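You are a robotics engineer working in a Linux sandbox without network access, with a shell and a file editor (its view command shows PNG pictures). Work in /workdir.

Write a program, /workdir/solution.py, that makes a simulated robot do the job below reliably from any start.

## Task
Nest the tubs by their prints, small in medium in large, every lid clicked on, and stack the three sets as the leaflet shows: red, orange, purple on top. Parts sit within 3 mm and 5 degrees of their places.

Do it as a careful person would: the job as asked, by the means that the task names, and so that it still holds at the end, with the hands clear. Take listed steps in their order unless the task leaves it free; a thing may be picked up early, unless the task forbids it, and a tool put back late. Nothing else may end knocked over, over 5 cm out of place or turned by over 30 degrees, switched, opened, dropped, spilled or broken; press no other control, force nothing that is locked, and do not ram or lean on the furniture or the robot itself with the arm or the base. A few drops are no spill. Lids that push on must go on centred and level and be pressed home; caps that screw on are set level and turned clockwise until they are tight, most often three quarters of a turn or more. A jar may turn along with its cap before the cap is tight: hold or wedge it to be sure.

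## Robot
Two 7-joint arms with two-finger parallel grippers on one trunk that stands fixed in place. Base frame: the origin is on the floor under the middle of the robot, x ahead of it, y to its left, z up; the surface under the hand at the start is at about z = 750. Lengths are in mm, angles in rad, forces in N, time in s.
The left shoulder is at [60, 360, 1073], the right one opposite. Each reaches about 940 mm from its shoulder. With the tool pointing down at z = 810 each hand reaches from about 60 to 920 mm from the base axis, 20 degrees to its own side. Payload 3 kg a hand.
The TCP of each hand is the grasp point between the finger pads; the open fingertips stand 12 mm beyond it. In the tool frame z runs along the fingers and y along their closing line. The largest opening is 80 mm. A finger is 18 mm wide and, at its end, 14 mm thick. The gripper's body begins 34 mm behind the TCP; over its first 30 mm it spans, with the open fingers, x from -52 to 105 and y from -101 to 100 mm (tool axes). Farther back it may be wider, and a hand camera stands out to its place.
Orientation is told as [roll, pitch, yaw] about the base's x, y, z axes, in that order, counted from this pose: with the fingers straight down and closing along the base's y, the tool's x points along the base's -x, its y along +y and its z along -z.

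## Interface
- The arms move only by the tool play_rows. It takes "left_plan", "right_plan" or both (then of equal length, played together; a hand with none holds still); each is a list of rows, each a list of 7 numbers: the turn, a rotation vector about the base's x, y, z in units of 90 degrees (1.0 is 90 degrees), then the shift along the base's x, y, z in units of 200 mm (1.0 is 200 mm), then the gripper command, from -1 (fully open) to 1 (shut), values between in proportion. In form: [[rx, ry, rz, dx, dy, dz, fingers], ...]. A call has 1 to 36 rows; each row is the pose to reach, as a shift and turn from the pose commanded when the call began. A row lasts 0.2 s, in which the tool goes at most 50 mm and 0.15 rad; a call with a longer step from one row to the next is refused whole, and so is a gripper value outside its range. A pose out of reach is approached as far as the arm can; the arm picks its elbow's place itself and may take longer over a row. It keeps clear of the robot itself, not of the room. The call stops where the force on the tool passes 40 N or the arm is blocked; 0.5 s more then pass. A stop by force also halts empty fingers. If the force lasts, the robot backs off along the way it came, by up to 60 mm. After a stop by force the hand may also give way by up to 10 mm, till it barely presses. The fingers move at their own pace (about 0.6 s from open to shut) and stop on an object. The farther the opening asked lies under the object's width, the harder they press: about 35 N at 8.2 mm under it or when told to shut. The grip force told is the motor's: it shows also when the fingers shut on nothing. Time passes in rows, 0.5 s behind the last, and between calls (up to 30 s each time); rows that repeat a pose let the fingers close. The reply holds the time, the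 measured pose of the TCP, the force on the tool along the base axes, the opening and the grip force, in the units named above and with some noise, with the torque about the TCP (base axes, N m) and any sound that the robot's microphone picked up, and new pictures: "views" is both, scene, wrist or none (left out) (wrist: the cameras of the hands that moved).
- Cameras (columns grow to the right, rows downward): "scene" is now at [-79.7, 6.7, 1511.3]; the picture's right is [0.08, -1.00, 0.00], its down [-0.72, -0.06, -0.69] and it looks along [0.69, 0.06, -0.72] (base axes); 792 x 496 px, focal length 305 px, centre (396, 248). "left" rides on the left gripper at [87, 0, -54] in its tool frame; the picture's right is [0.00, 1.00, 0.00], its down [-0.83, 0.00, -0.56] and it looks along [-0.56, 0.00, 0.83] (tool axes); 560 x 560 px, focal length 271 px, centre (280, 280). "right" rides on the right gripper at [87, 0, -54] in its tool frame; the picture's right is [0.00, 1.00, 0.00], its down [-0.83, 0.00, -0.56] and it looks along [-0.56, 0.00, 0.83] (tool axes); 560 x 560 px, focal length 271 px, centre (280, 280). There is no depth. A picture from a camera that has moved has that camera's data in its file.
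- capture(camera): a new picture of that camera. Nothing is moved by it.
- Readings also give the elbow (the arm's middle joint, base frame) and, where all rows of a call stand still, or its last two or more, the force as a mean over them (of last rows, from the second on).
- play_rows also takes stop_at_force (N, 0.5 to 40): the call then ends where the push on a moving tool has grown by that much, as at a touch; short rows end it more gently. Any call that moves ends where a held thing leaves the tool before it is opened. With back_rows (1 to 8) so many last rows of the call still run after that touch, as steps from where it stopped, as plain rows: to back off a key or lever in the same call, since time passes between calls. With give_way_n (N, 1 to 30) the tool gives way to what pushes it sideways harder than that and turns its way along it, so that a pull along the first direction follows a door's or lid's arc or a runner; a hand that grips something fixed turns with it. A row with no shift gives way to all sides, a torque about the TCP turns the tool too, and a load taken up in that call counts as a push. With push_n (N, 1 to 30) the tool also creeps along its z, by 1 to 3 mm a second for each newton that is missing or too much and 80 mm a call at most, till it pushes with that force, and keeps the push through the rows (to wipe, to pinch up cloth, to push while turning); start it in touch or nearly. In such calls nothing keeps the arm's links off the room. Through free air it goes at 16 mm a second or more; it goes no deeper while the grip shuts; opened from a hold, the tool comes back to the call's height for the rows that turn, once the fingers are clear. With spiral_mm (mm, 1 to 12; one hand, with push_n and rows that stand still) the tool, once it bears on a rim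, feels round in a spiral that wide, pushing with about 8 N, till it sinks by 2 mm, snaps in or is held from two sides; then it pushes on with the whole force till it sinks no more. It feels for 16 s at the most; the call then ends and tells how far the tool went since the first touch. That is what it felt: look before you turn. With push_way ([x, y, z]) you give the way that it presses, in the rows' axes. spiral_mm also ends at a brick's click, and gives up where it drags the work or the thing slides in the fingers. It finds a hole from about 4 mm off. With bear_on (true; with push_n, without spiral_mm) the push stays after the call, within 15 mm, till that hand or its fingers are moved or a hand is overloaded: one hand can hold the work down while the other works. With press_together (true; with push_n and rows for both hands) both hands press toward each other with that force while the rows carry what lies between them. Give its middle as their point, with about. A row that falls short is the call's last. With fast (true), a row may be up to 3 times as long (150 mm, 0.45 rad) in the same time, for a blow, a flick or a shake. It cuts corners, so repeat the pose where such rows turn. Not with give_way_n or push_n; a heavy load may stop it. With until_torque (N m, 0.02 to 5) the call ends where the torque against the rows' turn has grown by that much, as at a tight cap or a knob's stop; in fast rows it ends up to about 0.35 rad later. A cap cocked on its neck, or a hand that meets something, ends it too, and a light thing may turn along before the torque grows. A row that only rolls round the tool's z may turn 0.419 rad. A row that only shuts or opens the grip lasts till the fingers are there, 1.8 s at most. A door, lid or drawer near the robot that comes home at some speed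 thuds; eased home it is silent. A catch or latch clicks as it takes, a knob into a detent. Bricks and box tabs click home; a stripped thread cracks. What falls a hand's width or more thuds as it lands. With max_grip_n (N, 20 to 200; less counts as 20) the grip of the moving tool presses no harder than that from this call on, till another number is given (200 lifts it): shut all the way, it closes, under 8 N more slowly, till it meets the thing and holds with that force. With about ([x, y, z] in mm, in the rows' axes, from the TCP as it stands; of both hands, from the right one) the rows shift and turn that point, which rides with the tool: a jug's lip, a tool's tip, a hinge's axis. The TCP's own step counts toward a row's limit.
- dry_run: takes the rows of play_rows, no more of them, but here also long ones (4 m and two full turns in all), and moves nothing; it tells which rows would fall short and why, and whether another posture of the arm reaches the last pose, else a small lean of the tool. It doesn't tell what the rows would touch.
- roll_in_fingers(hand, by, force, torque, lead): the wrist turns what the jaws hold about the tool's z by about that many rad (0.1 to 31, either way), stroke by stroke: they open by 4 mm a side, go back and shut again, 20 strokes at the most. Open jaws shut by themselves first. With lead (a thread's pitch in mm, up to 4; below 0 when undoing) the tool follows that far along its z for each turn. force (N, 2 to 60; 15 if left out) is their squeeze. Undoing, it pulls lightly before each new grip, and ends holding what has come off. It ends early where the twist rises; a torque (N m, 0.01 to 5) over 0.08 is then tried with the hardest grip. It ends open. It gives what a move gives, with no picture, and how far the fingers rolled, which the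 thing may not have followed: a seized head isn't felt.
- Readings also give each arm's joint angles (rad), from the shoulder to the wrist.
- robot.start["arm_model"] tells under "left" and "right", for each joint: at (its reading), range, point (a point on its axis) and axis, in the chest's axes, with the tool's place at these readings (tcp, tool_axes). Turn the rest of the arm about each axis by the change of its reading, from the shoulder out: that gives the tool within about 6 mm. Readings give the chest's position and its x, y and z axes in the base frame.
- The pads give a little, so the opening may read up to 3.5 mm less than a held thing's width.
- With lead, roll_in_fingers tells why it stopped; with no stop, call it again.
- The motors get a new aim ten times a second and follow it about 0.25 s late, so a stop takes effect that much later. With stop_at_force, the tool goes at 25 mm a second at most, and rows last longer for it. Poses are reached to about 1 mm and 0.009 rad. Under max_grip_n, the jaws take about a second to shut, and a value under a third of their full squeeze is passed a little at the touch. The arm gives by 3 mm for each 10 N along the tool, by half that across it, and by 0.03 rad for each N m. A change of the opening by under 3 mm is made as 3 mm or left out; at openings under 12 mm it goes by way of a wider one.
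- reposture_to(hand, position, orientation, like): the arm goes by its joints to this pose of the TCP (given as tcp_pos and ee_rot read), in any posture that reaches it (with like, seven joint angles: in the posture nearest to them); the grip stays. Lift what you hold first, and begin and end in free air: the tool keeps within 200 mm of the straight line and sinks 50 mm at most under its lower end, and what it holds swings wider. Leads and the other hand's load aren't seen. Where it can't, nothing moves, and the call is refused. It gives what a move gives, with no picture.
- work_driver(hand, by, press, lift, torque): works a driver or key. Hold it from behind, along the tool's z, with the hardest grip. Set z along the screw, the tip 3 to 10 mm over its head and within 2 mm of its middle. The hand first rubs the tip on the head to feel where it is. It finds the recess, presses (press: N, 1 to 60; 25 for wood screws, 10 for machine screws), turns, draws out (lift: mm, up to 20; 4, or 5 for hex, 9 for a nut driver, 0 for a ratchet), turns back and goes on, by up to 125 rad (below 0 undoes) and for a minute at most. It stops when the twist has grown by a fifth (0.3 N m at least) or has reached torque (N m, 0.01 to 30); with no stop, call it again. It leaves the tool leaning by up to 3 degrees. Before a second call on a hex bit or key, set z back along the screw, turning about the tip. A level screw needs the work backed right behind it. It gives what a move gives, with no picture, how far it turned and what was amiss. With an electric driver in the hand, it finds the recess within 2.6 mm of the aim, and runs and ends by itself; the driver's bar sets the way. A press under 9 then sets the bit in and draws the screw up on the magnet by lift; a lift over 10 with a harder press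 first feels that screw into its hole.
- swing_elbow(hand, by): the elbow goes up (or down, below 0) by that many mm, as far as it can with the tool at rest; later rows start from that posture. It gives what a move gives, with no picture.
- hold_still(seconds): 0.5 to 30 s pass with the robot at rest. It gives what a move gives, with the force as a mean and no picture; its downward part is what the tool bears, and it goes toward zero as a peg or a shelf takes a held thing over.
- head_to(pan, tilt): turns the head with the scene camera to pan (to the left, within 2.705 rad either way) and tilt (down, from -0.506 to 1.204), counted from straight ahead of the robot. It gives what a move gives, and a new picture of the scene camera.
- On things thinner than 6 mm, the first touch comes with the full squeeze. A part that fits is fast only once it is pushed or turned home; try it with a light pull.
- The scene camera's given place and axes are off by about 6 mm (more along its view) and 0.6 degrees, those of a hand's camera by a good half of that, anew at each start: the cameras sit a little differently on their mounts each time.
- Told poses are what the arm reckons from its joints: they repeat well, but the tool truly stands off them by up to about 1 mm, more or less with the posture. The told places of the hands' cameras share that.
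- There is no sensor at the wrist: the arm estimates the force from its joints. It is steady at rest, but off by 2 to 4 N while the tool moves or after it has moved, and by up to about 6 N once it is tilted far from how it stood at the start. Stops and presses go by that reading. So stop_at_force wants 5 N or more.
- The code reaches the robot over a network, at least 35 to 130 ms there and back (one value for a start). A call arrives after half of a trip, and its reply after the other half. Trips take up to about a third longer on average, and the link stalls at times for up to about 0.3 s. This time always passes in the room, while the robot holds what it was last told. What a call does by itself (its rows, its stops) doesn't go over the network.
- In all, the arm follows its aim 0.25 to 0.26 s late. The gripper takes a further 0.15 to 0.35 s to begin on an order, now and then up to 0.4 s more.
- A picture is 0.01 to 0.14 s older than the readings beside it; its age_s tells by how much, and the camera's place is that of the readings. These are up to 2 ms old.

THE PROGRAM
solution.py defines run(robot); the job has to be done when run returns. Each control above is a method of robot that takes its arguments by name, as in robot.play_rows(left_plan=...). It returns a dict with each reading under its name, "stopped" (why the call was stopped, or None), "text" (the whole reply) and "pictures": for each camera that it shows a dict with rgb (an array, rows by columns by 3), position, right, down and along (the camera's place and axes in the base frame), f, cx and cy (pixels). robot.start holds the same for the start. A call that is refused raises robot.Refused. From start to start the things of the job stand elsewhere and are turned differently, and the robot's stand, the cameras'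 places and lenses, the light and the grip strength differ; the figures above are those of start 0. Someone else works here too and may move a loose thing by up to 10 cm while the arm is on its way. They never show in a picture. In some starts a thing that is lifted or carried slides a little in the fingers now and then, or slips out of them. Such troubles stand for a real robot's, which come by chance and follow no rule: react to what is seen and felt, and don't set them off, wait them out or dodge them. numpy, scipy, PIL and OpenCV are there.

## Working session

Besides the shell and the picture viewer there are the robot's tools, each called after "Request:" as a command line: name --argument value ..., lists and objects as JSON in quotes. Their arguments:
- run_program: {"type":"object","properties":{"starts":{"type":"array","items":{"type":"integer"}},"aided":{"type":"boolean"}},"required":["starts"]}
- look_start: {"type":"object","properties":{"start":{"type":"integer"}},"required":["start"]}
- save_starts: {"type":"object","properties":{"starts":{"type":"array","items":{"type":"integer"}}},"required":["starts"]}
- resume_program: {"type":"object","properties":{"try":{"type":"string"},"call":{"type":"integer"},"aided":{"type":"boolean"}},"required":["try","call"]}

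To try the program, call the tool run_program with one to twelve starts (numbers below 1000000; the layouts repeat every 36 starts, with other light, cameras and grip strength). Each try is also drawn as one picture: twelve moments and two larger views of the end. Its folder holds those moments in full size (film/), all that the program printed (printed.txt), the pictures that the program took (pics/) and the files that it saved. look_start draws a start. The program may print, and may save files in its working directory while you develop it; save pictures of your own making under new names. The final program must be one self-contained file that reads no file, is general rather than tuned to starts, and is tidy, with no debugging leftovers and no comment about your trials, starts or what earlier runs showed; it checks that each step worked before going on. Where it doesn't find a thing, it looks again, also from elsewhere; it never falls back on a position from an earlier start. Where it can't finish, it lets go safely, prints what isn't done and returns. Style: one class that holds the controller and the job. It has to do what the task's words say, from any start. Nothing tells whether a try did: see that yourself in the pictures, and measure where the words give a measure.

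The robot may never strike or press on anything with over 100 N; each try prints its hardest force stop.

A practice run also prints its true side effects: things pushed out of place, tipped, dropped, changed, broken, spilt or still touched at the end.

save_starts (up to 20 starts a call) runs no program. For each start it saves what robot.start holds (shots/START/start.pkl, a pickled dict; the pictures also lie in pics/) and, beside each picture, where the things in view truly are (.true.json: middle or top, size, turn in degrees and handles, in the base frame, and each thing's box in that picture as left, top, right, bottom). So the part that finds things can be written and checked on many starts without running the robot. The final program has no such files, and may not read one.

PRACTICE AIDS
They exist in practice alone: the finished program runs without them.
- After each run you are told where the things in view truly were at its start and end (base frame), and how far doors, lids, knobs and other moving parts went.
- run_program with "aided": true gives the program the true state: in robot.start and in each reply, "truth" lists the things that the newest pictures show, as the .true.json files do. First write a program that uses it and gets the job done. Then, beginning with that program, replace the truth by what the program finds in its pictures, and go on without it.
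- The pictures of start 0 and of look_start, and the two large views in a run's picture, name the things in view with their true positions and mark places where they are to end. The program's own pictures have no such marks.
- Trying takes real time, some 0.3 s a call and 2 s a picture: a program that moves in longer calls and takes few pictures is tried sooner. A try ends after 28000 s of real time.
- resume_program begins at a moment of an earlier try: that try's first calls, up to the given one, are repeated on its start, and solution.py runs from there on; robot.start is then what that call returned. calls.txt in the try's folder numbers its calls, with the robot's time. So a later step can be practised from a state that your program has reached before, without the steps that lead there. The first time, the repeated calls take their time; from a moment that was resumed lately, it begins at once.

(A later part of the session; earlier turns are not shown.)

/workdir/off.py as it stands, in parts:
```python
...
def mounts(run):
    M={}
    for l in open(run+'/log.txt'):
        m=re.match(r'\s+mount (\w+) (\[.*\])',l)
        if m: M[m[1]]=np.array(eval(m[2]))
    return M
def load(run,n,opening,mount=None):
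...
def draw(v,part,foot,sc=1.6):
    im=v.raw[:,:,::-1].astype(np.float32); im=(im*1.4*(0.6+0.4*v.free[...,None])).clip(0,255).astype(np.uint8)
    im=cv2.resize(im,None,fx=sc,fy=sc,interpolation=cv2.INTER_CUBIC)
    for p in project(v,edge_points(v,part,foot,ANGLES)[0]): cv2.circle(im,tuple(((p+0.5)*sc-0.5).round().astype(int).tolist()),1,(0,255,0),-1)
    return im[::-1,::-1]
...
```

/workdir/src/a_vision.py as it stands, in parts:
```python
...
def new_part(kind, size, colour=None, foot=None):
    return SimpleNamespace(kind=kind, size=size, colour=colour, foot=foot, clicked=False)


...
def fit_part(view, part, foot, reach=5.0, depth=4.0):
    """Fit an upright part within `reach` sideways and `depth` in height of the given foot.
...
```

```bash
cd /workdir && cat src/z_debug.py; cat mk.sh; tail -120 runs/014_start13/log.txt
```

```text
# ---- practice-only logging
import sys, time, pickle, traceback
_LOG = open("log.txt", "w")
np.set_printoptions(precision=2, suppress=True, linewidth=200)
def _log(*a):
    print(*a, file=_LOG); _LOG.flush()
_VIEWS = []
def _truth_name(p):
    if p.kind == "lid": return f"{p.size} lid" if p.colour == "red" else f"{p.size} {p.colour} lid"
    return f"{p.size} " + {"red": "printed", "orange": "orange print", "purple": "grape print", None: "?"}[p.colour] + " tub"
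class _Spy:
    def __init__(s, r): s.r = r; s.start = r.start; s.Refused = r.Refused; s.n = 0; s.truth = {}; s.t = 0; s.p = 0
    def __getattr__(s, k):
        def f(**kw):
            o = getattr(s.r, k)(**kw); s.n += 1
            if k == "capture":
                s.truth = {t["name"]: t for t in o.get("truth", [])}
                s.p += 1; _log(f"  #{s.n} capture pic{s.p}")
            else:
                h = "left" if "left_plan" in kw else "right"; s.t = o["time"]
                extra = [l for l in o["text"].split("\n") if l.startswith(("heard", "note", "fell", "short")) or "short" in l]
                _log(f"  #{s.n} t={o['time']:.0f} {h[0]} {o[h+'_tcp_pos']} {o[h+'_ee_rot']} F{o[h+'_contact_force']} w{o[h+'_grip_width']} {o[h+'_grip_force']}",
                     (o["stopped"] or "")[:110], *[e[:150] for e in extra])
            return o
        return f
_fit = fit_part
_SPY = None
def fit_part(view, part, foot, *a, **k):
    r = _fit(view, part, foot, *a, **k)
    if sys._getframe(1).f_code.co_name != "sightings":
        t = _SPY.truth.get(_truth_name(part))
        _log("     fit", name(part), "from", np.array(foot), "->", r[0], round(r[1], 2), ("TRUE", t["centre"][:2], t["foot_top_z"], t["tilt"]) if t else "")
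    return r
_lk = likeness
def likeness(*a):
    r = _lk(*a); _log("     likeness", name(a[2]), round(float(r), 2)); return r
_sm = solve_mount
def solve_mount(*a):
    r = _sm(*a); _log("     misses", r[1]); return r
def _wrap(n):
    f = getattr(TubStacker, n)
    def g(self, *a, **k):
        _log(n, *[name(x) if hasattr(x, "kind") else "" for x in a])
        r = f(self, *a, **k)
        _log(" ", n, "=>", r.as_euler("xyz", degrees=True).round() if isinstance(r, Rotation) else '' if hasattr(r, 'grey') else r)
        if n == "calibrate": _log("   mount", self.hand, self.mount[self.hand].tolist())
        if n == "leave": self._rest = a[1]
        if n == "inspect": _log("SUM", name(a[0]), self.hand, "seen" if r else "NOT SEEN", "rest %.1f" % getattr(self, "_rest", 99), "clicked" * a[0].clicked, "to seat", a[0].foot - self.seat(a[0]), "to base", (a[0].foot - self.stack[0].foot)[:2], "t", _SPY.t)
        if n == "survey": _log([(name(p), p.foot.round()[:2].tolist()) for p in self.steps])
        return r
    setattr(TubStacker, n, g)
for _n in "survey calibrate search fetch_base choose_site grasp_turn pick set_down press add inspect leave bring put_back true_up carry_base find_stack".split():
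    if hasattr(TubStacker, _n): _wrap(_n)
def run(robot):
    global _SPY
    _SPY = _Spy(robot)
    job = TubStacker(_SPY)
    try:
        job.run()
    except Exception:
        traceback.print_exc(file=sys.stdout)
    print("calls", _SPY.n, "time", _SPY.t, "cpu", round(time.process_time()))
#!/bin/bash
cd /workdir
if [ "$1" = final ]; then cat src/a_vision.py src/b_control.py > solution.py; else cat src/a_vision.py src/b_control.py src/z_debug.py > solution.py; fi
python3 -m py_compile solution.py && echo built
  inspect => True
SUM small red tub left seen rest 0.4  to seat [ 2.44 -1.02  0.  ] to base [ 2.44 -1.02] t 183.2
  #145 t=184 l [411.3, 80.2, 958.5] [-0.002, 0.0, 0.005] F[0.5, 0.4, 0.4] w20.1 0.0 
  #146 t=185 l [410.0, 80.0, 843.0] [0.0, 0.004, 0.004] F[-1.4, 1.0, 0.3] w20.1 0.1 
  #147 t=188 l [410.7, 79.8, 797.2] [0.0, 0.002, 0.002] F[-2.5, 0.2, 1.8] w20.1 0.2 
  #148 t=190 l [410.8, 80.1, 797.0] [-0.007, 0.0, 0.002] F[-1.8, -0.4, 0.1] w35.0 0.0 
  #149 t=191 l [410.4, 79.8, 803.4] [-0.007, 0.0, 0.002] F[-1.1, 0.4, -1.7] w35.0 0.1 
  #150 t=191 l [408.1, 81.3, 803.9] [-0.009, 0.0, 0.002] F[-1.1, 0.9, -1.3] w35.0 0.1 
set_down small red tub
  #151 t=194 l [408.1, 81.4, 796.6] [-0.009, 0.0, 0.004] F[-1.4, 1.1, 0.7] w35.0 0.1 stopped in row 8 (left hand): the force on the tool changed by as much as was asked; the commanded pose now li
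  set_down => -0.39999999999997726
leave small red tub 
  #152 t=195 l [408.1, 81.4, 796.6] [-0.009, 0.0, 0.004] F[-1.6, 1.3, 0.6] w25.0 0.0 
  #153 t=196 l [408.0, 81.0, 818.5] [-0.009, 0.0, 0.004] F[-1.5, 0.2, -1.1] w25.0 0.1 
  leave => True
inspect small red tub
find_stack large red tub 
  #154 t=197 l [408.3, 80.7, 958.5] [-0.005, -0.004, 0.004] F[-0.8, 0.8, -0.8] w25.0 0.0 
  #155 t=198 l [462.9, 80.6, 957.9] [0.007, 0.003, -0.005] F[-0.7, -0.1, 0.3] w25.0 0.1 
  #156 capture pic48
     fit large red tub from [407.96  80.81 750.  ] -> [409.23  80.52 746.18] 1.0 ('TRUE', [410.0, 81.0], [750.0, 818.0], 0)
  find_stack => 
     fit small red tub from [408.64  81.24 756.  ] -> [408.85  80.53 751.6 ] 0.93 ('TRUE', [410.0, 81.0], [756.0, 800.0], 0)
  inspect => True
SUM small red tub left seen rest -0.4  to seat [-0.4   0.02  0.  ] to base [-0.4   0.02] t 198.2
  true_up => True
  add => None
add small red lid
pick small red lid
grasp_turn small red lid
  grasp_turn => [0. 0. 0.]
  #157 t=200 l [601.1, 161.8, 958.1] [0.007, 0.007, -0.009] F[-0.9, -0.7, -1.3] w16.0 0.1 
  #158 t=201 l [601.2, 161.7, 872.3] [0.011, 0.004, -0.007] F[0.3, -0.5, -1.0] w16.0 0.0 
  #159 capture pic49
     fit small red lid from [601.44 162.4  752.5 ] -> [596.69 167.28 744.71] 1.0 ('TRUE', [598.0, 167.0], [750.0, 759.0], 0)
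  #160 t=202 l [593.9, 167.3, 804.7] [0.011, 0.004, -0.007] F[-1.7, -0.2, -0.9] w16.0 0.0 
  #161 t=203 l [593.9, 166.6, 781.7] [0.003, 0.003, -0.003] F[-1.9, -0.1, -0.5] w16.0 0.1 
  #162 capture pic50
     fit small red lid from [594.05 167.33 750.  ] -> [591.86 165.39 750.  ] 0.41 ('TRUE', [598.0, 167.0], [750.0, 759.0], 0)
search small red lid
  #163 t=205 l [594.4, 167.0, 1029.8] [0.002, 0.0, 0.0] F[-0.3, 0.3, -2.3] w16.0 0.0 
  #164 t=207 l [604.0, 166.9, 1029.6] [0.002, 0.003, -0.002] F[-2.0, -0.8, -0.7] w80.1 0.0 
  #165 capture pic51
  search => None
grasp_turn small red lid
  grasp_turn => [0. 0. 0.]
  #166 t=209 l [595.2, 167.0, 1029.8] [0.002, 0.001, -0.002] F[-1.0, 0.9, -1.0] w16.7 0.0 
  #167 t=210 l [594.8, 167.1, 872.5] [0.003, 0.001, -0.004] F[-1.3, 1.9, -0.1] w16.7 0.0 
  #168 capture pic52
     fit small red lid from [595.24 167.56 752.5 ] -> [596.73 167.24 744.81] 1.0 ('TRUE', [598.0, 167.0], [750.0, 759.0], 0)
  #169 t=212 l [593.7, 167.1, 804.5] [0.003, 0.001, -0.004] F[-0.7, 0.1, -0.4] w16.7 0.0 
  #170 t=213 l [593.9, 167.2, 781.8] [0.003, 0.002, -0.005] F[-0.3, 0.5, 0.0] w16.7 0.0 
  #171 capture pic53
     fit small red lid from [593.94 167.44 750.  ] -> [592.16 165.34 750.  ] 0.42 ('TRUE', [598.0, 167.0], [750.0, 759.0], 0)
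search small red lid
  #172 t=215 l [594.4, 167.3, 1029.8] [0.002, 0.0, -0.002] F[0.4, 0.4, -2.1] w16.7 0.0 
  #173 t=216 l [603.8, 167.6, 1029.6] [0.002, 0.002, -0.002] F[-2.0, -0.4, 0.4] w80.1 0.1 
  #174 capture pic54
  search => None
grasp_turn small red lid
  grasp_turn => [0. 0. 0.]
  #175 t=218 l [594.8, 167.7, 1030.1] [0.006, -0.001, -0.001] F[0.7, 0.0, -0.8] w16.3 0.0 
  #176 t=220 l [595.1, 167.1, 871.8] [0.007, 0.0, -0.003] F[-0.5, 0.5, 0.1] w16.3 0.0 
  #177 capture pic55
     fit small red lid from [595.19 167.62 752.5 ] -> [596.51 167.7  744.51] 1.0 ('TRUE', [598.0, 167.0], [750.0, 759.0], 0)
  #178 t=221 l [593.0, 167.0, 804.8] [0.007, 0.0, -0.005] F[-0.8, 0.1, 0.3] w16.3 0.1 
  #179 t=223 l [593.6, 168.0, 780.9] [0.007, 0.0, -0.005] F[-1.5, -0.8, -0.8] w16.3 0.0 
  #180 capture pic56
     fit small red lid from [593.57 167.9  750.  ] -> [591.97 165.51 750.  ] 0.43 ('TRUE', [598.0, 167.0], [750.0, 759.0], 0)
search small red lid
  #181 t=225 l [594.2, 168.3, 1030.0] [0.005, -0.001, -0.002] F[-0.2, -0.9, -1.8] w16.3 0.1 
  #182 t=226 l [603.5, 167.0, 1030.4] [0.004, 0.0, -0.003] F[-1.1, 0.6, 0.7] w80.1 0.1 
  #183 capture pic57
  search => None
grasp_turn small red lid
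  grasp_turn => [0. 0. 0.]
  #184 t=228 l [595.0, 167.3, 1030.1] [0.005, -0.001, -0.003] F[-0.7, 1.6, -0.2] w16.0 0.0 
  #185 t=230 l [594.6, 167.6, 872.4] [0.005, -0.002, -0.007] F[-0.7, 0.5, 0.4] w16.0 0.0 
  #186 capture pic58
     fit small red lid from [595.19 167.62 752.5 ] -> [596.47 167.47 744.77] 1.0 ('TRUE', [598.0, 167.0], [750.0, 759.0], 0)
  #187 t=231 l [593.0, 167.4, 805.3] [0.007, -0.002, -0.007] F[-1.3, 0.5, -0.3] w16.0 0.1 
  #188 t=232 l [593.5, 166.9, 781.7] [0.007, -0.002, -0.007] F[-0.1, 0.3, 0.0] w16.0 0.0 
  #189 capture pic59
     fit small red lid from [593.65 167.68 750.  ] -> [592.27 165.68 750.  ] 0.42 ('TRUE', [598.0, 167.0], [750.0, 759.0], 0)
search small red lid
  #190 t=234 l [593.3, 167.8, 1030.2] [0.004, -0.003, -0.003] F[-2.6, 0.2, -1.0] w16.0 0.0 
  #191 t=236 l [603.8, 167.2, 1030.1] [0.004, -0.002, -0.005] F[-1.2, 0.7, -0.2] w80.1 0.1 
  #192 capture pic60
  search => None
grasp_turn small red lid
  grasp_turn => [0. 0. 0.]
  #193 t=238 l [594.9, 167.5, 1030.4] [0.004, -0.003, -0.005] F[-0.2, -0.5, -1.3] w16.2 0.0 
  #194 t=239 l [594.9, 167.0, 872.0] [0.005, 0.002, -0.007] F[-0.6, 0.7, 0.4] w16.2 0.0 
  #195 capture pic61
     fit small red lid from [595.13 167.77 752.5 ] -> [596.79 167.21 744.77] 1.0 ('TRUE', [598.0, 167.0], [750.0, 759.0], 0)
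  #196 t=240 l [593.4, 166.2, 805.1] [0.007, 0.002, -0.007] F[-0.9, -0.1, 0.5] w16.2 0.1 
  #197 t=242 l [594.0, 166.9, 781.3] [0.007, 0.002, -0.007] F[-1.5, 0.9, 1.2] w16.2 0.0 
  #198 capture pic62
     fit small red lid from [593.98 167.41 750.  ] -> [592.31 165.75 750.  ] 0.41 ('TRUE', [598.0, 167.0], [750.0, 759.0], 0)
search small red lid
  #199 t=244 l [593.6, 167.1, 1030.4] [0.004, 0.0, -0.005] F[-1.3, 0.5, 0.0] w16.2 0.1 
  #200 t=245 l [604.2, 167.0, 1030.0] [0.005, 0.002, -0.005] F[-1.9, 1.3, -1.1] w79.6 0.0 
  #201 capture pic63
  search => None
grasp_turn small red lid
  grasp_turn => [0. 0. 0.]
  #202 t=248 l [595.0, 167.5, 1030.2] [0.004, 0.0, -0.005] F[-0.4, -0.3, 0.8] w16.7 0.0 
  #203 t=249 l [595.1, 167.1, 872.8] [0.005, 0.0, -0.007] F[-1.4, 0.3, -1.0] w16.7 0.1 
  #204 capture pic64
     fit small red lid from [595.42 167.83 752.5 ] -> [596.7  167.27 744.74] 1.0 ('TRUE', [598.0, 167.0], [750.0, 759.0], 0)
  #205 t=250 l [593.7, 167.1, 804.1] [0.007, 0.002, -0.007] F[-0.6, 0.4, -0.7] w16.7 0.1 
  #206 t=252 l [593.8, 166.7, 782.1] [0.007, 0.0, -0.007] F[-1.7, -0.5, 0.2] w16.7 0.1 
  #207 capture pic65
     fit small red lid from [593.88 167.48 750.  ] -> [592.29 165.55 750.  ] 0.42 ('TRUE', [598.0, 167.0], [750.0, 759.0], 0)
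search small red lid
  #208 t=254 l [593.7, 167.5, 1029.9] [0.004, -0.002, -0.005] F[-0.1, 0.0, -0.8] w16.7 0.1 
  #209 t=255 l [603.8, 167.3, 1029.6] [0.006, 0.002, -0.006] F[-0.8, 0.1, 0.4] w80.1 0.0 
  #210 capture pic66
  search => None
  #211 t=258 l [400.1, 449.1, 1030.0] [0.001, -0.007, -0.002] F[-0.2, -0.2, -1.1] w80.1 0.1 
```

```bash
cd /workdir && grep -n "" runs/014_start13/log.txt | sed -n 1,215p | cut -c1-230
```

```text
1:survey
2:  #1 t=1 l [399.5, 450.3, 1077.4] [0.0, 0.0, 0.002] F[-0.8, -0.8, 0.4] w80.1 0.0 
3:  #2 t=2 l [399.7, 450.1, 1030.0] [0.002, 0.0, 0.002] F[-0.7, 0.0, 0.0] w80.1 0.1 
4:  #3 t=4 r [490.9, -179.2, 1074.2] [0.0, 0.0, -0.001] F[2.6, -0.6, -0.2] w80.1 0.0 
5:  #4 t=6 r [489.8, -180.3, 1030.3] [0.0, 0.0, -0.001] F[0.8, 1.4, 1.4] w80.1 0.0 
6:  #5 capture pic1
7:  #6 t=8 r [720.2, -180.5, 1030.7] [0.0, 0.004, 0.0] F[0.8, 1.2, 1.1] w80.1 0.1 
8:  #7 capture pic2
9:  #8 t=12 r [720.6, -429.1, 1029.5] [0.0, 0.0, 0.0] F[2.9, -0.7, 0.5] w80.1 0.1 
10:  #9 capture pic3
11:  #10 t=15 r [490.3, -429.6, 1030.2] [0.0, 0.0, 0.0] F[0.5, 2.0, -1.2] w80.1 0.0 
12:  #11 capture pic4
13:  #12 t=16 r [400.5, -449.6, 1030.2] [0.0, -0.003, -0.002] F[1.7, 1.0, 1.3] w80.1 0.0 
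14:  #13 t=18 l [489.1, 320.8, 1030.0] [0.003, 0.0, 0.004] F[-2.3, 0.4, -0.3] w80.1 0.0 
15:  #14 capture pic5
16:  #15 t=22 l [489.4, 70.7, 1029.6] [0.002, -0.001, -0.002] F[-0.5, 1.0, -0.2] w80.1 0.1 
17:  #16 capture pic6
18:  #17 t=25 l [719.7, 70.5, 1029.7] [0.002, 0.002, -0.003] F[-1.1, 0.9, 0.2] w80.1 0.1 
19:  #18 capture pic7
20:  #19 t=28 l [720.2, 320.8, 1029.5] [-0.003, 0.002, -0.003] F[-2.4, 1.1, 0.0] w80.1 0.0 
21:  #20 capture pic8
22:  #21 t=31 l [719.8, 569.7, 1031.1] [0.0, -0.003, -0.003] F[-1.4, 1.7, -0.8] w80.1 0.0 
23:  #22 capture pic9
24:  #23 t=34 l [491.1, 569.9, 1029.5] [0.002, -0.002, -0.003] F[0.3, -0.7, -0.1] w80.1 0.0 
25:  #24 capture pic10
26:  survey => None
27:[('large red tub', [892.0, 80.0]), ('medium red tub', [721.0, 231.0]), ('small red tub', [582.0, 321.0]), ('small red lid', [601.0, 162.0]), ('medium red lid', [658.0, 33.0]), ('large red lid', [729.0, 375.0]), ('large orange t
28:fetch_base large red tub
29:choose_site large red tub
30:  choose_site => [408.37  80.   750.  ]
31:  #25 t=38 l [809.3, 107.1, 1030.0] [-0.344, 0.003, 1.253] F[-1.3, 0.4, -0.9] w29.8 0.1 
32:  #26 t=40 l [808.9, 108.1, 908.9] [-0.348, 0.002, 1.246] F[-0.2, 0.4, -0.6] w29.8 0.1 
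33:  #27 capture pic11
34:     fit large red tub from [892.15  79.5  752.5 ] -> [900.97  81.93 749.55] 0.92 ('TRUE', [893.0, 80.0], [750.0, 818.0], 0)
35:  #28 t=41 l [838.0, 103.0, 844.5] [-0.346, 0.0, 1.244] F[-1.9, -0.1, -1.0] w29.8 0.1 
36:  #29 t=44 l [849.5, 99.0, 812.6] [-0.347, 0.0, 1.244] F[-2.7, 0.3, -1.0] w29.8 0.1 
37:carry_base large red tub   
38:  #30 t=47 l [849.4, 99.0, 812.2] [-0.346, 0.0, 1.244] F[-2.7, 0.0, -0.9] w3.6 20.8 
39:  #31 t=48 l [815.3, 99.4, 841.9] [-0.346, 0.0, 1.244] F[-1.6, -0.6, -0.9] w3.6 20.4 
40:  #32 t=49 l [781.5, 99.1, 842.4] [-0.124, 0.0, 1.248] F[-0.8, -0.5, -0.4] w3.6 20.3 
41:  #33 t=53 l [357.0, 98.0, 842.4] [-0.12, 0.005, 1.25] F[-0.2, -0.3, -0.3] w2.6 17.9 
42:  #34 t=54 l [357.0, 97.9, 824.3] [-0.124, -0.007, 1.248] F[-1.8, 0.9, -0.6] w2.6 17.5 
43:  #35 t=57 l [357.5, 97.8, 813.7] [-0.124, -0.005, 1.248] F[-0.5, 0.3, 0.7] w2.6 17.1 stopped in row 10 (left hand): the force on the tool changed by as much as was asked; the commanded pose now l
44:  carry_base => None
45:  #36 t=58 l [357.6, 97.9, 813.7] [-0.124, -0.005, 1.248] F[-0.9, 0.2, -0.7] w27.5 0.0 
46:  #37 t=61 l [341.3, 103.6, 860.8] [-0.124, 0.002, 1.246] F[-1.4, -0.7, -0.2] w27.5 0.1 
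47:search large red tub
48:  #38 t=62 l [340.8, 103.4, 1030.3] [-0.126, -0.002, 1.246] F[-1.8, -0.7, -0.9] w27.5 0.0 
49:  #39 t=65 l [418.0, 80.9, 1029.9] [-0.002, 0.009, -0.004] F[-2.0, 0.9, -0.8] w80.1 0.0 
50:  #40 capture pic12
51:  search => None
52:  fetch_base => None
53:calibrate large red tub
54:search large red tub
55:  #41 t=66 l [423.0, 73.5, 1029.9] [0.0, 0.007, 0.002] F[-2.4, 1.0, -0.5] w80.1 0.1 
56:  #42 capture pic13
57:  search => None
58:  #43 t=68 l [483.3, 73.7, 1019.5] [0.0, 0.011, 0.002] F[-1.5, 0.9, -1.7] w80.1 0.1 
59:  #44 capture pic14
60:     fit large red tub from [413.8   72.47 752.5 ] -> [415.08  72.58 748.84] 1.0 ('TRUE', [410.0, 81.0], [750.0, 818.0], 0)
61:  #45 t=70 l [448.0, 44.8, 949.1] [0.002, 0.004, -0.703] F[-1.8, -0.4, -0.4] w80.1 0.0 
62:  #46 capture pic15
63:     fit large red tub from [413.8   72.47 752.5 ] -> [409.86  71.12 748.63] 0.94 ('TRUE', [410.0, 81.0], [750.0, 818.0], 0)
64:  #47 t=72 l [421.7, 29.4, 903.5] [0.001, 0.005, -1.4] F[0.3, -0.3, 0.3] w80.1 0.0 
65:  #48 capture pic16
66:     fit large red tub from [413.8   72.47 752.5 ] -> [405.03  73.07 748.26] 0.93 ('TRUE', [410.0, 81.0], [750.0, 818.0], 0)
67:  #49 t=74 l [458.7, 73.4, 904.2] [0.002, 0.005, 0.0] F[-1.5, 0.4, 0.3] w80.1 0.1 
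68:  #50 capture pic17
69:     fit large red tub from [413.8   72.47 752.5 ] -> [415.57  73.27 749.16] 1.0 ('TRUE', [410.0, 81.0], [750.0, 818.0], 0)
70:  #51 t=76 l [414.1, 73.1, 928.8] [-0.002, 0.005, 0.002] F[-1.0, 0.6, -0.4] w80.1 0.0 
71:  #52 capture pic18
72:     fit large red tub from [413.8   72.47 752.5 ] -> [415.    73.01 748.58] 0.94 ('TRUE', [410.0, 81.0], [750.0, 818.0], 0)
73:  #53 t=77 l [393.4, 73.0, 919.1] [-0.004, 0.354, -0.004] F[0.2, 1.2, -0.9] w80.1 0.0 
74:  #54 capture pic19
75:     fit large red tub from [413.8   72.47 752.5 ] -> [414.34  74.37 746.34] 0.93 ('TRUE', [410.0, 81.0], [750.0, 818.0], 0)
76:  #55 t=78 l [483.6, 73.2, 929.3] [0.002, -0.346, 0.0] F[-1.1, -0.6, 0.3] w80.1 0.0 
77:  #56 capture pic20
78:     fit large red tub from [413.8   72.47 752.5 ] -> [416.1   72.03 751.6 ] 0.95 ('TRUE', [410.0, 81.0], [750.0, 818.0], 0)
79:  #57 t=80 l [447.8, 101.7, 949.3] [-0.002, 0.003, 0.702] F[-0.5, 0.8, -1.1] w80.1 0.0 
80:  #58 capture pic21
81:     fit large red tub from [413.8   72.47 752.5 ] -> [418.22  77.57 749.21] 1.0 ('TRUE', [410.0, 81.0], [750.0, 818.0], 0)
82:  #59 t=82 l [421.4, 117.4, 904.3] [0.0, 0.003, 1.396] F[-1.6, 0.0, 0.3] w80.1 0.1 
83:  #60 capture pic22
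84:     fit large red tub from [413.8   72.47 752.5 ] -> [417.07  82.55 749.6 ] 1.0 ('TRUE', [410.0, 81.0], [750.0, 818.0], 0)
85:     misses [0.23 0.23 0.23 0.43 0.55 0.19 0.57 0.27 0.52]
86:  calibrate => None
87:   mount left [0.005980229324124553, 0.0061233061399548205, -0.011905473249580165, 6.62141954745813, -4.2612415569399476, -4.494666731925843]
88:  #61 t=83 l [421.5, 117.6, 1030.3] [0.0, 0.005, 1.395] F[-1.9, -0.1, -2.8] w80.1 0.1 
89:  #62 t=87 l [399.6, 449.8, 1029.7] [0.003, 0.0, -0.004] F[-1.9, 0.3, 0.0] w80.1 0.1 
90:calibrate large red tub
91:search large red tub
92:  #63 t=90 r [424.5, 72.7, 1029.9] [0.0, 0.0, 0.0] F[1.4, -0.5, -0.7] w80.1 0.1 
93:  #64 capture pic23
94:  search => None
95:  #65 t=93 r [478.8, 84.1, 1018.9] [0.0, 0.0, 0.0] F[1.2, 0.6, 0.1] w80.1 0.0 
96:  #66 capture pic24
97:     fit large red tub from [409.68  84.36 752.5 ] -> [410.47  84.7  749.93] 1.0 ('TRUE', [410.0, 81.0], [750.0, 818.0], 0)
98:  #67 t=95 r [443.6, 55.7, 949.0] [0.004, 0.0, -0.705] F[2.3, -0.6, 1.6] w80.1 0.1 
99:  #68 capture pic25
100:     fit large red tub from [409.68  84.36 752.5 ] -> [412.97  83.15 750.04] 0.89 ('TRUE', [410.0, 81.0], [750.0, 818.0], 0)
101:  #69 t=97 r [416.9, 40.2, 904.2] [-0.002, 0.005, -1.396] F[0.5, 0.4, -0.1] w80.1 0.0 
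102:  #70 capture pic26
103:     fit large red tub from [409.68  84.36 752.5 ] -> [414.3   80.39 750.  ] 0.9 ('TRUE', [410.0, 81.0], [750.0, 818.0], 0)
104:  #71 t=99 r [453.9, 84.5, 903.8] [0.002, 0.002, 0.002] F[0.3, -0.5, 1.1] w80.1 0.0 
105:  #72 capture pic27
106:     fit large red tub from [409.68  84.36 752.5 ] -> [410.38  84.65 750.16] 1.0 ('TRUE', [410.0, 81.0], [750.0, 818.0], 0)
107:  #73 t=100 r [409.3, 83.7, 928.9] [0.003, -0.002, -0.004] F[2.4, 1.3, 0.6] w80.1 0.0 
108:  #74 capture pic28
109:     fit large red tub from [409.68  84.36 752.5 ] -> [410.41  84.53 749.86] 0.83 ('TRUE', [410.0, 81.0], [750.0, 818.0], 0)
110:  #75 t=102 r [389.2, 84.7, 918.7] [0.0, 0.349, 0.004] F[0.4, 1.6, 0.3] w80.1 0.0 
111:  #76 capture pic29
112:     fit large red tub from [409.68  84.36 752.5 ] -> [410.45  84.25 749.35] 0.93 ('TRUE', [410.0, 81.0], [750.0, 818.0], 0)
113:  #77 t=104 r [478.8, 84.8, 928.9] [-0.002, -0.35, -0.002] F[0.2, -0.1, 0.6] w80.1 0.0 
114:  #78 capture pic30
115:     fit large red tub from [409.68  84.36 752.5 ] -> [410.51  84.62 750.43] 0.9 ('TRUE', [410.0, 81.0], [750.0, 818.0], 0)
116:  #79 t=106 r [443.9, 113.6, 948.3] [0.004, 0.0, 0.7] F[1.4, 1.3, 0.8] w80.1 0.1 
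117:  #80 capture pic31
118:     fit large red tub from [409.68  84.36 752.5 ] -> [407.68  84.23 750.09] 1.0 ('TRUE', [410.0, 81.0], [750.0, 818.0], 0)
119:  #81 t=108 r [417.9, 129.0, 903.9] [0.0, 0.002, 1.401] F[1.7, 0.8, 1.2] w80.1 0.1 
120:  #82 capture pic32
121:     fit large red tub from [409.68  84.36 752.5 ] -> [405.71  81.91 749.98] 0.85 ('TRUE', [410.0, 81.0], [750.0, 818.0], 0)
122:     misses [0.04 0.1  0.21 0.13 0.12 0.13 0.17 0.19 0.07]
123:  calibrate => None
124:   mount right [0.0012839945944144782, -0.001381866488770811, 0.0023295246984390856, -4.33831564772239, -0.7506036609355689, -0.5928201532310787]
125:add medium red tub
126:pick medium red tub
127:  #83 t=109 r [417.5, 128.7, 1029.8] [0.0, 0.0, 1.396] F[0.3, 0.7, -0.4] w80.1 0.1 
128:  #84 t=112 r [399.5, -450.0, 1029.3] [-0.001, -0.004, -0.003] F[1.1, 2.0, 0.0] w80.1 0.0 
129:grasp_turn medium red tub
130:  grasp_turn => [0. 0. 0.]
131:  #85 t=115 l [721.8, 231.4, 1029.1] [0.003, 0.012, 0.0] F[-0.7, 0.0, 0.0] w43.0 0.1 
132:  #86 t=117 l [720.7, 231.5, 918.5] [0.003, 0.009, -0.004] F[-0.6, -2.2, -0.8] w43.0 0.1 
133:  #87 capture pic33
134:     fit medium red tub from [720.99 231.42 752.5 ] -> [718.78 237.58 744.97] 1.0 ('TRUE', [720.0, 238.0], [750.0, 806.0], 0)
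135:  #88 t=118 l [716.4, 238.5, 851.2] [0.003, 0.009, -0.004] F[-1.8, 1.7, 0.9] w43.0 0.0 
136:  #89 t=119 l [716.1, 237.5, 827.5] [0.003, 0.009, -0.006] F[0.2, 0.2, -0.6] w43.0 0.0 
137:  #90 capture pic34
138:     fit medium red tub from [716.2  237.61 750.  ] -> [716.03 236.84 750.  ] 0.6 ('TRUE', [720.0, 238.0], [750.0, 806.0], 0)
139:  #91 t=121 l [715.6, 237.9, 802.8] [0.003, 0.009, -0.006] F[-2.7, 1.2, -0.1] w43.0 0.1 
140:  #92 t=123 l [715.6, 237.9, 802.8] [0.003, 0.009, -0.006] F[-2.7, 1.2, 0.1] w58.1 0.0 
141:  #93 capture pic35
142:  #94 t=124 l [715.9, 238.4, 830.6] [0.003, 0.009, -0.004] F[-1.7, 0.2, -2.0] w58.1 0.0 
143:  #95 capture pic36
144:     likeness medium red tub 0.6
145:  pick => None
146:bring medium red tub
147:find_stack large red tub 
148:  #96 t=125 l [716.1, 238.1, 1052.7] [0.002, 0.004, -0.002] F[-0.6, -0.4, -0.1] w58.1 0.0 
149:  #97 t=127 l [488.9, 85.1, 1053.0] [0.002, 0.004, 0.0] F[-2.7, 1.5, -0.5] w58.1 0.1 
150:  #98 capture pic37
151:     fit large red tub from [409.68  84.36 750.  ] -> [409.79  80.54 746.49] 1.0 ('TRUE', [410.0, 81.0], [750.0, 818.0], 0)
152:  find_stack => 
153:  #99 t=128 l [409.9, 81.6, 1052.6] [0.0, 0.002, 0.0] F[-0.7, 0.9, -1.2] w58.1 0.0 
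154:  #100 t=130 l [409.0, 80.3, 883.3] [0.0, 0.005, -0.002] F[-1.1, -0.8, 1.6] w58.1 0.1 
155:  #101 capture pic38
156:     likeness medium red tub 0.46
157:set_down medium red tub
158:  #102 t=133 l [409.9, 81.9, 814.7] [0.003, 0.005, -0.002] F[-0.2, -0.9, -0.2] w58.1 0.2 
159:  #103 t=136 l [409.7, 81.3, 807.2] [0.002, 0.005, -0.002] F[-2.3, 0.3, 0.0] w58.1 0.0 stopped in row 9 (left hand): the force on the tool changed by as much as was asked; the commanded pose now li
160:  set_down => 1.2000000000000455
161:  bring => 1.2000000000000455
162:leave medium red tub 
163:  #104 t=137 l [409.7, 81.2, 807.2] [0.002, 0.005, -0.002] F[-2.1, 0.3, -0.2] w48.3 0.0 
164:  #105 t=138 l [409.8, 81.2, 829.3] [0.002, 0.005, -0.002] F[-1.2, 0.5, -1.5] w48.3 0.2 
165:  leave => True
166:true_up medium red tub 
167:inspect medium red tub
168:find_stack large red tub 
169:  #106 t=139 l [410.2, 81.1, 957.7] [0.0, 0.004, -0.002] F[-1.3, -0.1, -0.8] w48.3 0.0 
170:  #107 t=140 l [465.4, 81.0, 957.8] [0.0, 0.009, -0.002] F[-1.1, 0.5, -0.4] w48.3 0.1 
171:  #108 capture pic39
172:     fit large red tub from [409.63  80.67 750.  ] -> [409.55  80.21 745.97] 1.0 ('TRUE', [410.0, 81.0], [750.0, 818.0], 0)
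173:  find_stack => 
174:     fit medium red tub from [408.89  80.98 753.  ] -> [412.78  80.4  748.5 ] 0.97 ('TRUE', [413.0, 81.0], [753.0, 809.0], 0)
175:  inspect => True
176:SUM medium red tub left seen rest 1.2  to seat [3.12 0.2  0.  ] to base [3.12 0.2 ] t 140.2
177:  #109 t=142 l [411.6, 80.7, 958.4] [0.0, -0.002, 0.0] F[-0.4, 0.0, -0.7] w43.2 0.0 
178:  #110 t=143 l [411.6, 80.8, 842.3] [0.004, -0.002, -0.002] F[-2.1, -0.8, -0.9] w43.2 0.0 
179:  #111 t=145 l [411.6, 80.0, 806.6] [0.004, -0.004, -0.002] F[-1.2, -0.7, -1.4] w43.2 0.0 
180:  #112 t=147 l [411.9, 80.5, 806.3] [0.004, -0.004, -0.002] F[-1.6, 0.2, -1.7] w58.7 0.0 
181:  #113 t=148 l [411.6, 80.8, 812.7] [0.004, -0.004, -0.002] F[-1.4, 0.7, -1.0] w58.7 0.0 
182:  #114 t=149 l [409.1, 80.3, 812.9] [0.004, -0.004, -0.002] F[-0.8, 0.2, -1.3] w58.7 0.0 
183:set_down medium red tub
184:  #115 t=151 l [409.1, 80.3, 806.3] [0.002, -0.004, -0.002] F[-1.2, -0.1, 0.6] w58.7 0.2 stopped in row 7 (left hand): the force on the tool changed by as much as was asked; the commanded pose now li
185:  set_down => 0.2999999999999545
186:leave medium red tub 
187:  #116 t=152 l [409.1, 80.3, 806.3] [0.002, -0.004, -0.002] F[-1.3, -0.2, 0.6] w48.6 0.2 
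188:  #117 t=153 l [408.5, 80.7, 828.2] [0.002, -0.004, -0.002] F[-1.5, 0.5, -1.6] w48.6 0.0 
189:  leave => True
190:inspect medium red tub
191:find_stack large red tub 
192:  #118 t=154 l [409.0, 79.9, 958.2] [-0.002, -0.003, -0.002] F[-1.5, 0.6, -2.1] w48.6 0.0 
193:  #119 t=155 l [463.3, 80.7, 957.9] [0.002, 0.002, -0.002] F[-2.9, -0.2, -0.1] w48.6 0.1 
194:  #120 capture pic40
195:     fit large red tub from [408.83  80.36 750.  ] -> [409.48  80.09 746.09] 1.0 ('TRUE', [410.0, 81.0], [750.0, 818.0], 0)
196:  find_stack => 
197:     fit medium red tub from [409.01  80.17 753.  ] -> [409.92  79.33 748.27] 0.97 ('TRUE', [410.0, 80.0], [753.0, 809.0], 0)
198:  inspect => True
199:SUM medium red tub left seen rest 0.3  to seat [ 0.32 -0.72  0.  ] to base [ 0.32 -0.72] t 155.2
200:  true_up => True
201:  add => None
202:add small red tub
203:pick small red tub
204:grasp_turn small red tub
205:  grasp_turn => [0. 0. 0.]
206:  #121 t=158 l [581.6, 319.6, 957.4] [-0.003, 0.002, 0.003] F[-0.3, 0.2, 0.5] w19.6 0.1 
207:  #122 t=160 l [581.1, 320.6, 906.4] [-0.003, 0.002, 0.003] F[-0.9, -0.2, -0.1] w19.6 0.1 
208:  #123 capture pic41
209:     fit small red tub from [581.9  320.76 752.5 ] -> [578.54 325.78 744.79] 0.99 ('TRUE', [579.0, 327.0], [750.0, 794.0], 0)
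210:  #124 t=161 l [574.8, 326.0, 838.5] [-0.002, 0.002, 0.002] F[-2.4, -0.6, -0.3] w19.6 0.0 
211:  #125 t=162 l [576.3, 325.8, 816.6] [-0.002, 0.002, 0.002] F[-2.5, -0.7, 0.6] w19.6 0.1 
212:  #126 capture pic42
213:     fit small red tub from [575.87 325.82 750.  ] -> [575.13 325.05 750.  ] 0.57 ('TRUE', [579.0, 327.0], [750.0, 794.0], 0)
214:  #127 t=164 l [575.7, 325.5, 791.2] [-0.002, 0.002, 0.002] F[-0.9, 0.8, 0.2] w19.6 0.1 
215:  #128 t=166 l [575.7, 325.5, 791.3] [-0.002, 0.002, 0.002] F[-1.0, 0.7, 0.0] w34.7 0.0 
```

```bash
cd /workdir && cat off.py; cat t4.py; ls runs/014_start13; cat runs/014_start13/pics/$(ls runs/014_start13/pics | grep json | sed -n 17p)
```

```text
import json,re,glob,time
exec(open('/workdir/src/a_vision.py').read())
np.set_printoptions(precision=2,suppress=True,linewidth=200)
def mounts(run):
    M={}
    for l in open(run+'/log.txt'):
        m=re.match(r'\s+mount (\w+) (\[.*\])',l)
        if m: M[m[1]]=np.array(eval(m[2]))
    return M
def load(run,n,opening,mount=None):
    f=glob.glob(f'{run}/pics/{n:03d}_*.json')[0]; j=json.load(open(f)); h=f.split('_')[-1][:-5]
    j['rgb']=cv2.imread(f[:-5]+'.png')[:,:,::-1]
    cam=np.array([j['right'],j['down'],j['along']]).T
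    tool=np.array([[0,1,0],[-0.8275,0,-0.5615],[-0.5615,0,0.8275]]).T
    T=cam@np.linalg.inv(tool); tcp=np.array(j['position'])-T@[87,0,-54]
    turn=Rotation.from_matrix(T@np.diag([-1.,1,-1]))
    v=make_view(j,mounts(run)[h] if mount is None else mount,tcp,turn,opening); v.raw=j['rgb']; v.turn=turn
    return v
def draw(v,part,foot,sc=1.6):
    im=v.raw[:,:,::-1].astype(np.float32); im=(im*1.4*(0.6+0.4*v.free[...,None])).clip(0,255).astype(np.uint8)
    im=cv2.resize(im,None,fx=sc,fy=sc,interpolation=cv2.INTER_CUBIC)
    for p in project(v,edge_points(v,part,foot,ANGLES)[0]): cv2.circle(im,tuple(((p+0.5)*sc-0.5).round().astype(int).tolist()),1,(0,255,0),-1)
    return im[::-1,::-1]
def strip(v,part,foot):
    offs=np.arange(-8,8.01,0.125); pts,ac=edge_points(v,part,foot,np.linspace(0,2*np.pi,720))
    g=sample(v,v.grey,pts[:,None]+ac[:,None]*offs[:,None]).T
    g=g-np.median(g,0); return cv2.cvtColor((128+g*400).clip(0,255).astype(np.uint8),cv2.COLOR_GRAY2BGR)
import pickle,time
exec(open('src/a_vision.py').read())
np.set_printoptions(precision=2,suppress=True,linewidth=200)
def mk(v,mount=np.zeros(6),w=80): return make_view(v['pic'],mount,np.array(v['pos']),Rotation.from_euler('xyz',v['rot']),w)
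def pn(n):
    w=n.split(); return new_part(w[-1],w[0],'orange' if 'orange' in n else 'purple' if 'purple' in n or 'grape' in n else 'red')
if __name__=='__main__':
  for s in (22,13,19,30):
    D=pickle.load(open(f'runs/010_start{s}/data.pkl','rb')); T={t['name']:t for t in D['truth']}
    for v in D['views']:
        for t in v['truth']: T.setdefault(t['name'],t)
    t0=time.time()
    parts=merge_sightings([p for v in D['views'][:10] for p in sight_parts(mk(v))])
    print(s,len(parts),time.time()-t0)
    for p in parts:
        n=min(T,key=lambda n:np.linalg.norm(p.foot[:2]-T[n]['centre'][:2])); d=np.linalg.norm(p.foot[:2]-T[n]['centre'][:2])
        print('  ',name(p),'|',n,round(d,1),p.votes if p.kind=='tub' else '')
    if s==13: continue
    for h in('right','left'):
        V=[v for v in D['views'] if v['tag']=='calib' and v['hand']==h]
        t=[t for t in V[2]['truth'] if t['name']=='large printed tub'][0]; f0=np.array([*t['centre'][:2],750.])
        views=[mk(v) for v in V]; tub=new_part('tub','large','red')
        F=[[(f,su) for f,su in sightings(v,tub,750) if distance(f,f0)<40] for v in views]
        print(h,[len(f) for f in F])
        ok=[i for i,f in enumerate(F) if f]
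        m,r=solve_mount([views[i] for i in ok],[F[i][0][0]+UP*66.5 for i in ok]); print('   ',np.degrees(m[:3]),m[3:],r)
calls.txt
film
film.png
log.txt
pics
printed.txt
solution.py
{"position": [397.2, 73.3, 1074.5], "right": [-0.0005, 1.0, 0.0008], "down": [0.8319, -0.0001, 0.5549], "along": [0.5549, 0.001, -0.8319], "f": 271.3, "cx": 280.0, "cy": 280.0, "age_s": 0.039}
```

```bash
cd /workdir && cat > t7.py <<'EOF'
exec(open('off.py').read())
run='runs/014_start13'
tub=new_part('tub','large','red')
print(mounts(run))
for n in list(range(14,23))+[39,40,48]:
    out=[]
    for m in (np.zeros(6),None):
        v=load(run,n,80,m)
        out.append(fit_part(v,tub,np.array([410,81,750.]),reach=14,depth=14))
    print(n,v.position,out)
EOF
python3 t7.py
```

```text
{'left': array([ 0.01,  0.01, -0.01,  6.62, -4.26, -4.49]), 'right': array([ 0.  , -0.  ,  0.  , -4.34, -0.75, -0.59])}Traceback (most recent call last):
  File "/workdir/t7.py", line 8, in <module>
    v=load(run,n,80,m)
  File "<string>", line 11, in load
IndexError: list index out of range
```

```bash
cd /workdir && ls runs/014_start13/pics | head -40 | tr '\n' ' '; python3 - <<'EOF'
import re
s=open('/workdir/off.py').read()
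s=s.replace("f=glob.glob(f'{run}/pics/{n:03d}_*.json')[0]","f=sorted(g for g in glob.glob(f'{run}/pics/*.json') if '/000_' not in g)[n-1]")
open('/workdir/off.py','w').write(s)
EOF
python3 t7.py
```

```text
000_left.json 000_left.png 000_right.json 000_right.png 000_scene.json 000_scene.png 006_right.json 006_right.png 008_right.json 008_right.png 011_right.json 011_right.png 013_right.json 013_right.png 017_left.json 017_left.png 019_left.json 019_left.png 022_left.json 022_left.png 024_left.json 024_left.png 027_left.json 027_left.png 029_left.json 029_left.png 033_left.json 033_left.png 050_left.json 050_left.png 053_left.json 053_left.png 055_left.json 055_left.png 057_left.json 057_left.png 060_left.json 060_left.png 062_left.json 062_left.png {'left': array([ 0.01,  0.01, -0.01,  6.62, -4.26, -4.49]), 'right': array([ 0.  , -0.  ,  0.  , -4.34, -0.75, -0.59])}
14 [ 391.16   79.92 1075.88] [(array([415.08,  72.58, 748.84]), np.float64(1.0)), (array([410.65,  79.37, 750.4 ]), np.float64(1.0))]
15 [ 381.68  109.26 1005.05] [(array([409.86,  71.12, 748.63]), np.float64(0.9444444444444444)), (array([410.27,  79.18, 750.34]), np.float64(0.9583333333333334))]
16 [412.49 121.09 959.56] [(array([405.03,  73.07, 748.26]), np.float64(0.9305555555555556)), (array([410.4 ,  79.28, 749.93]), np.float64(0.9305555555555556))]
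17 [366.37  80.43 960.16] [(array([415.57,  73.27, 749.16]), np.float64(1.0)), (array([410.48,  79.58, 750.91]), np.float64(1.0))]
18 [321.45  79.72 984.85] [(array([415.  ,  73.01, 748.58]), np.float64(0.9444444444444444)), (array([409.94,  78.76, 750.71]), np.float64(0.9305555555555556))]
19 [ 326.2    80.45 1003.12] [(array([414.34,  74.37, 746.34]), np.float64(0.9305555555555556)), (array([410.24,  79.3 , 750.4 ]), np.float64(0.9444444444444444))]
20 [377.45  80.12 950.1 ] [(array([416.09,  72.03, 751.6 ]), np.float64(0.9490740740740742)), (array([410.95,  79.23, 750.98]), np.float64(0.9490740740740742))]
21 [ 372.91   47.76 1005.04] [(array([418.22,  77.57, 749.21]), np.float64(1.0)), (array([410.44,  79.26, 750.99]), np.float64(1.0))]
22 [398.63  27.9  960.04] [(array([417.07,  82.55, 749.6 ]), np.float64(1.0)), (array([410.07,  78.57, 751.39]), np.float64(0.9722222222222222))]
39 [ 373.57   87.63 1013.77] [(array([414.39,  73.71, 744.3 ]), np.float64(1.0)), (array([409.55,  80.21, 745.97]), np.float64(1.0))]
40 [ 371.16   87.13 1013.43] [(array([414.33,  73.6 , 744.45]), np.float64(1.0)), (array([409.48,  80.09, 746.09]), np.float64(1.0))]
48 [ 370.99   87.55 1013.59] [(array([414.06,  74.03, 744.47]), np.float64(1.0)), (array([409.23,  80.52, 746.18]), np.float64(1.0))]
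```

```bash
cd /workdir && for k in 14 17 22 33 39; do f=$(ls runs/014_start13/pics/*.json | grep -v /000_ | sed -n ${k}p); echo $f; cat $f; echo; done; cat > t8.py <<'EOF'
exec(open('off.py').read())
run='runs/014_start13'
tub=new_part('tub','large','red')
ims=[]
for n in (14,39):
    v=load(run,n,80)
    f,s=fit_part(v,tub,np.array([410,81,750.]),reach=14,depth=14)
    ims.append(draw(v,tub,f))
cv2.imwrite('pics/a.png',np.hstack(ims))
EOF
python3 t8.py
```

```text
runs/014_start13/pics/055_left.json
{"position": [397.2, 73.3, 1074.5], "right": [-0.0005, 1.0, 0.0008], "down": [0.8319, -0.0001, 0.5549], "along": [0.5549, 0.001, -0.8319], "f": 271.3, "cx": 280.0, "cy": 280.0, "age_s": 0.039}
runs/014_start13/pics/062_left.json
{"position": [372.4, 73.8, 958.8], "right": [0.0022, 1.0, 0.0016], "down": [0.8297, -0.0027, 0.5582], "along": [0.5582, 0.0001, -0.8297], "f": 271.3, "cx": 280.0, "cy": 280.0, "age_s": 0.037}
runs/014_start13/pics/074_left.json
{"position": [406.2, 32.7, 958.7], "right": [-0.9847, 0.174, -0.0005], "down": [0.144, 0.8164, 0.5592], "along": [0.0977, 0.5506, -0.829], "f": 271.3, "cx": 280.0, "cy": 280.0, "age_s": 0.048}
runs/014_start13/pics/106_left.json
{"position": [634.9, 232.2, 973.5], "right": [0.0033, 1.0, 0.0031], "down": [0.8314, -0.0044, 0.5556], "along": [0.5557, 0.0007, -0.8314], "f": 271.3, "cx": 280.0, "cy": 280.0, "age_s": 0.044}
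runs/014_start13/pics/130_left.json
{"position": [379.6, 81.0, 1012.4], "right": [0.0018, 1.0, 0.0013], "down": [0.8309, -0.0022, 0.5564], "along": [0.5564, 0.0001, -0.8309], "f": 271.3, "cx": 280.0, "cy": 280.0, "age_s": 0.039}
```

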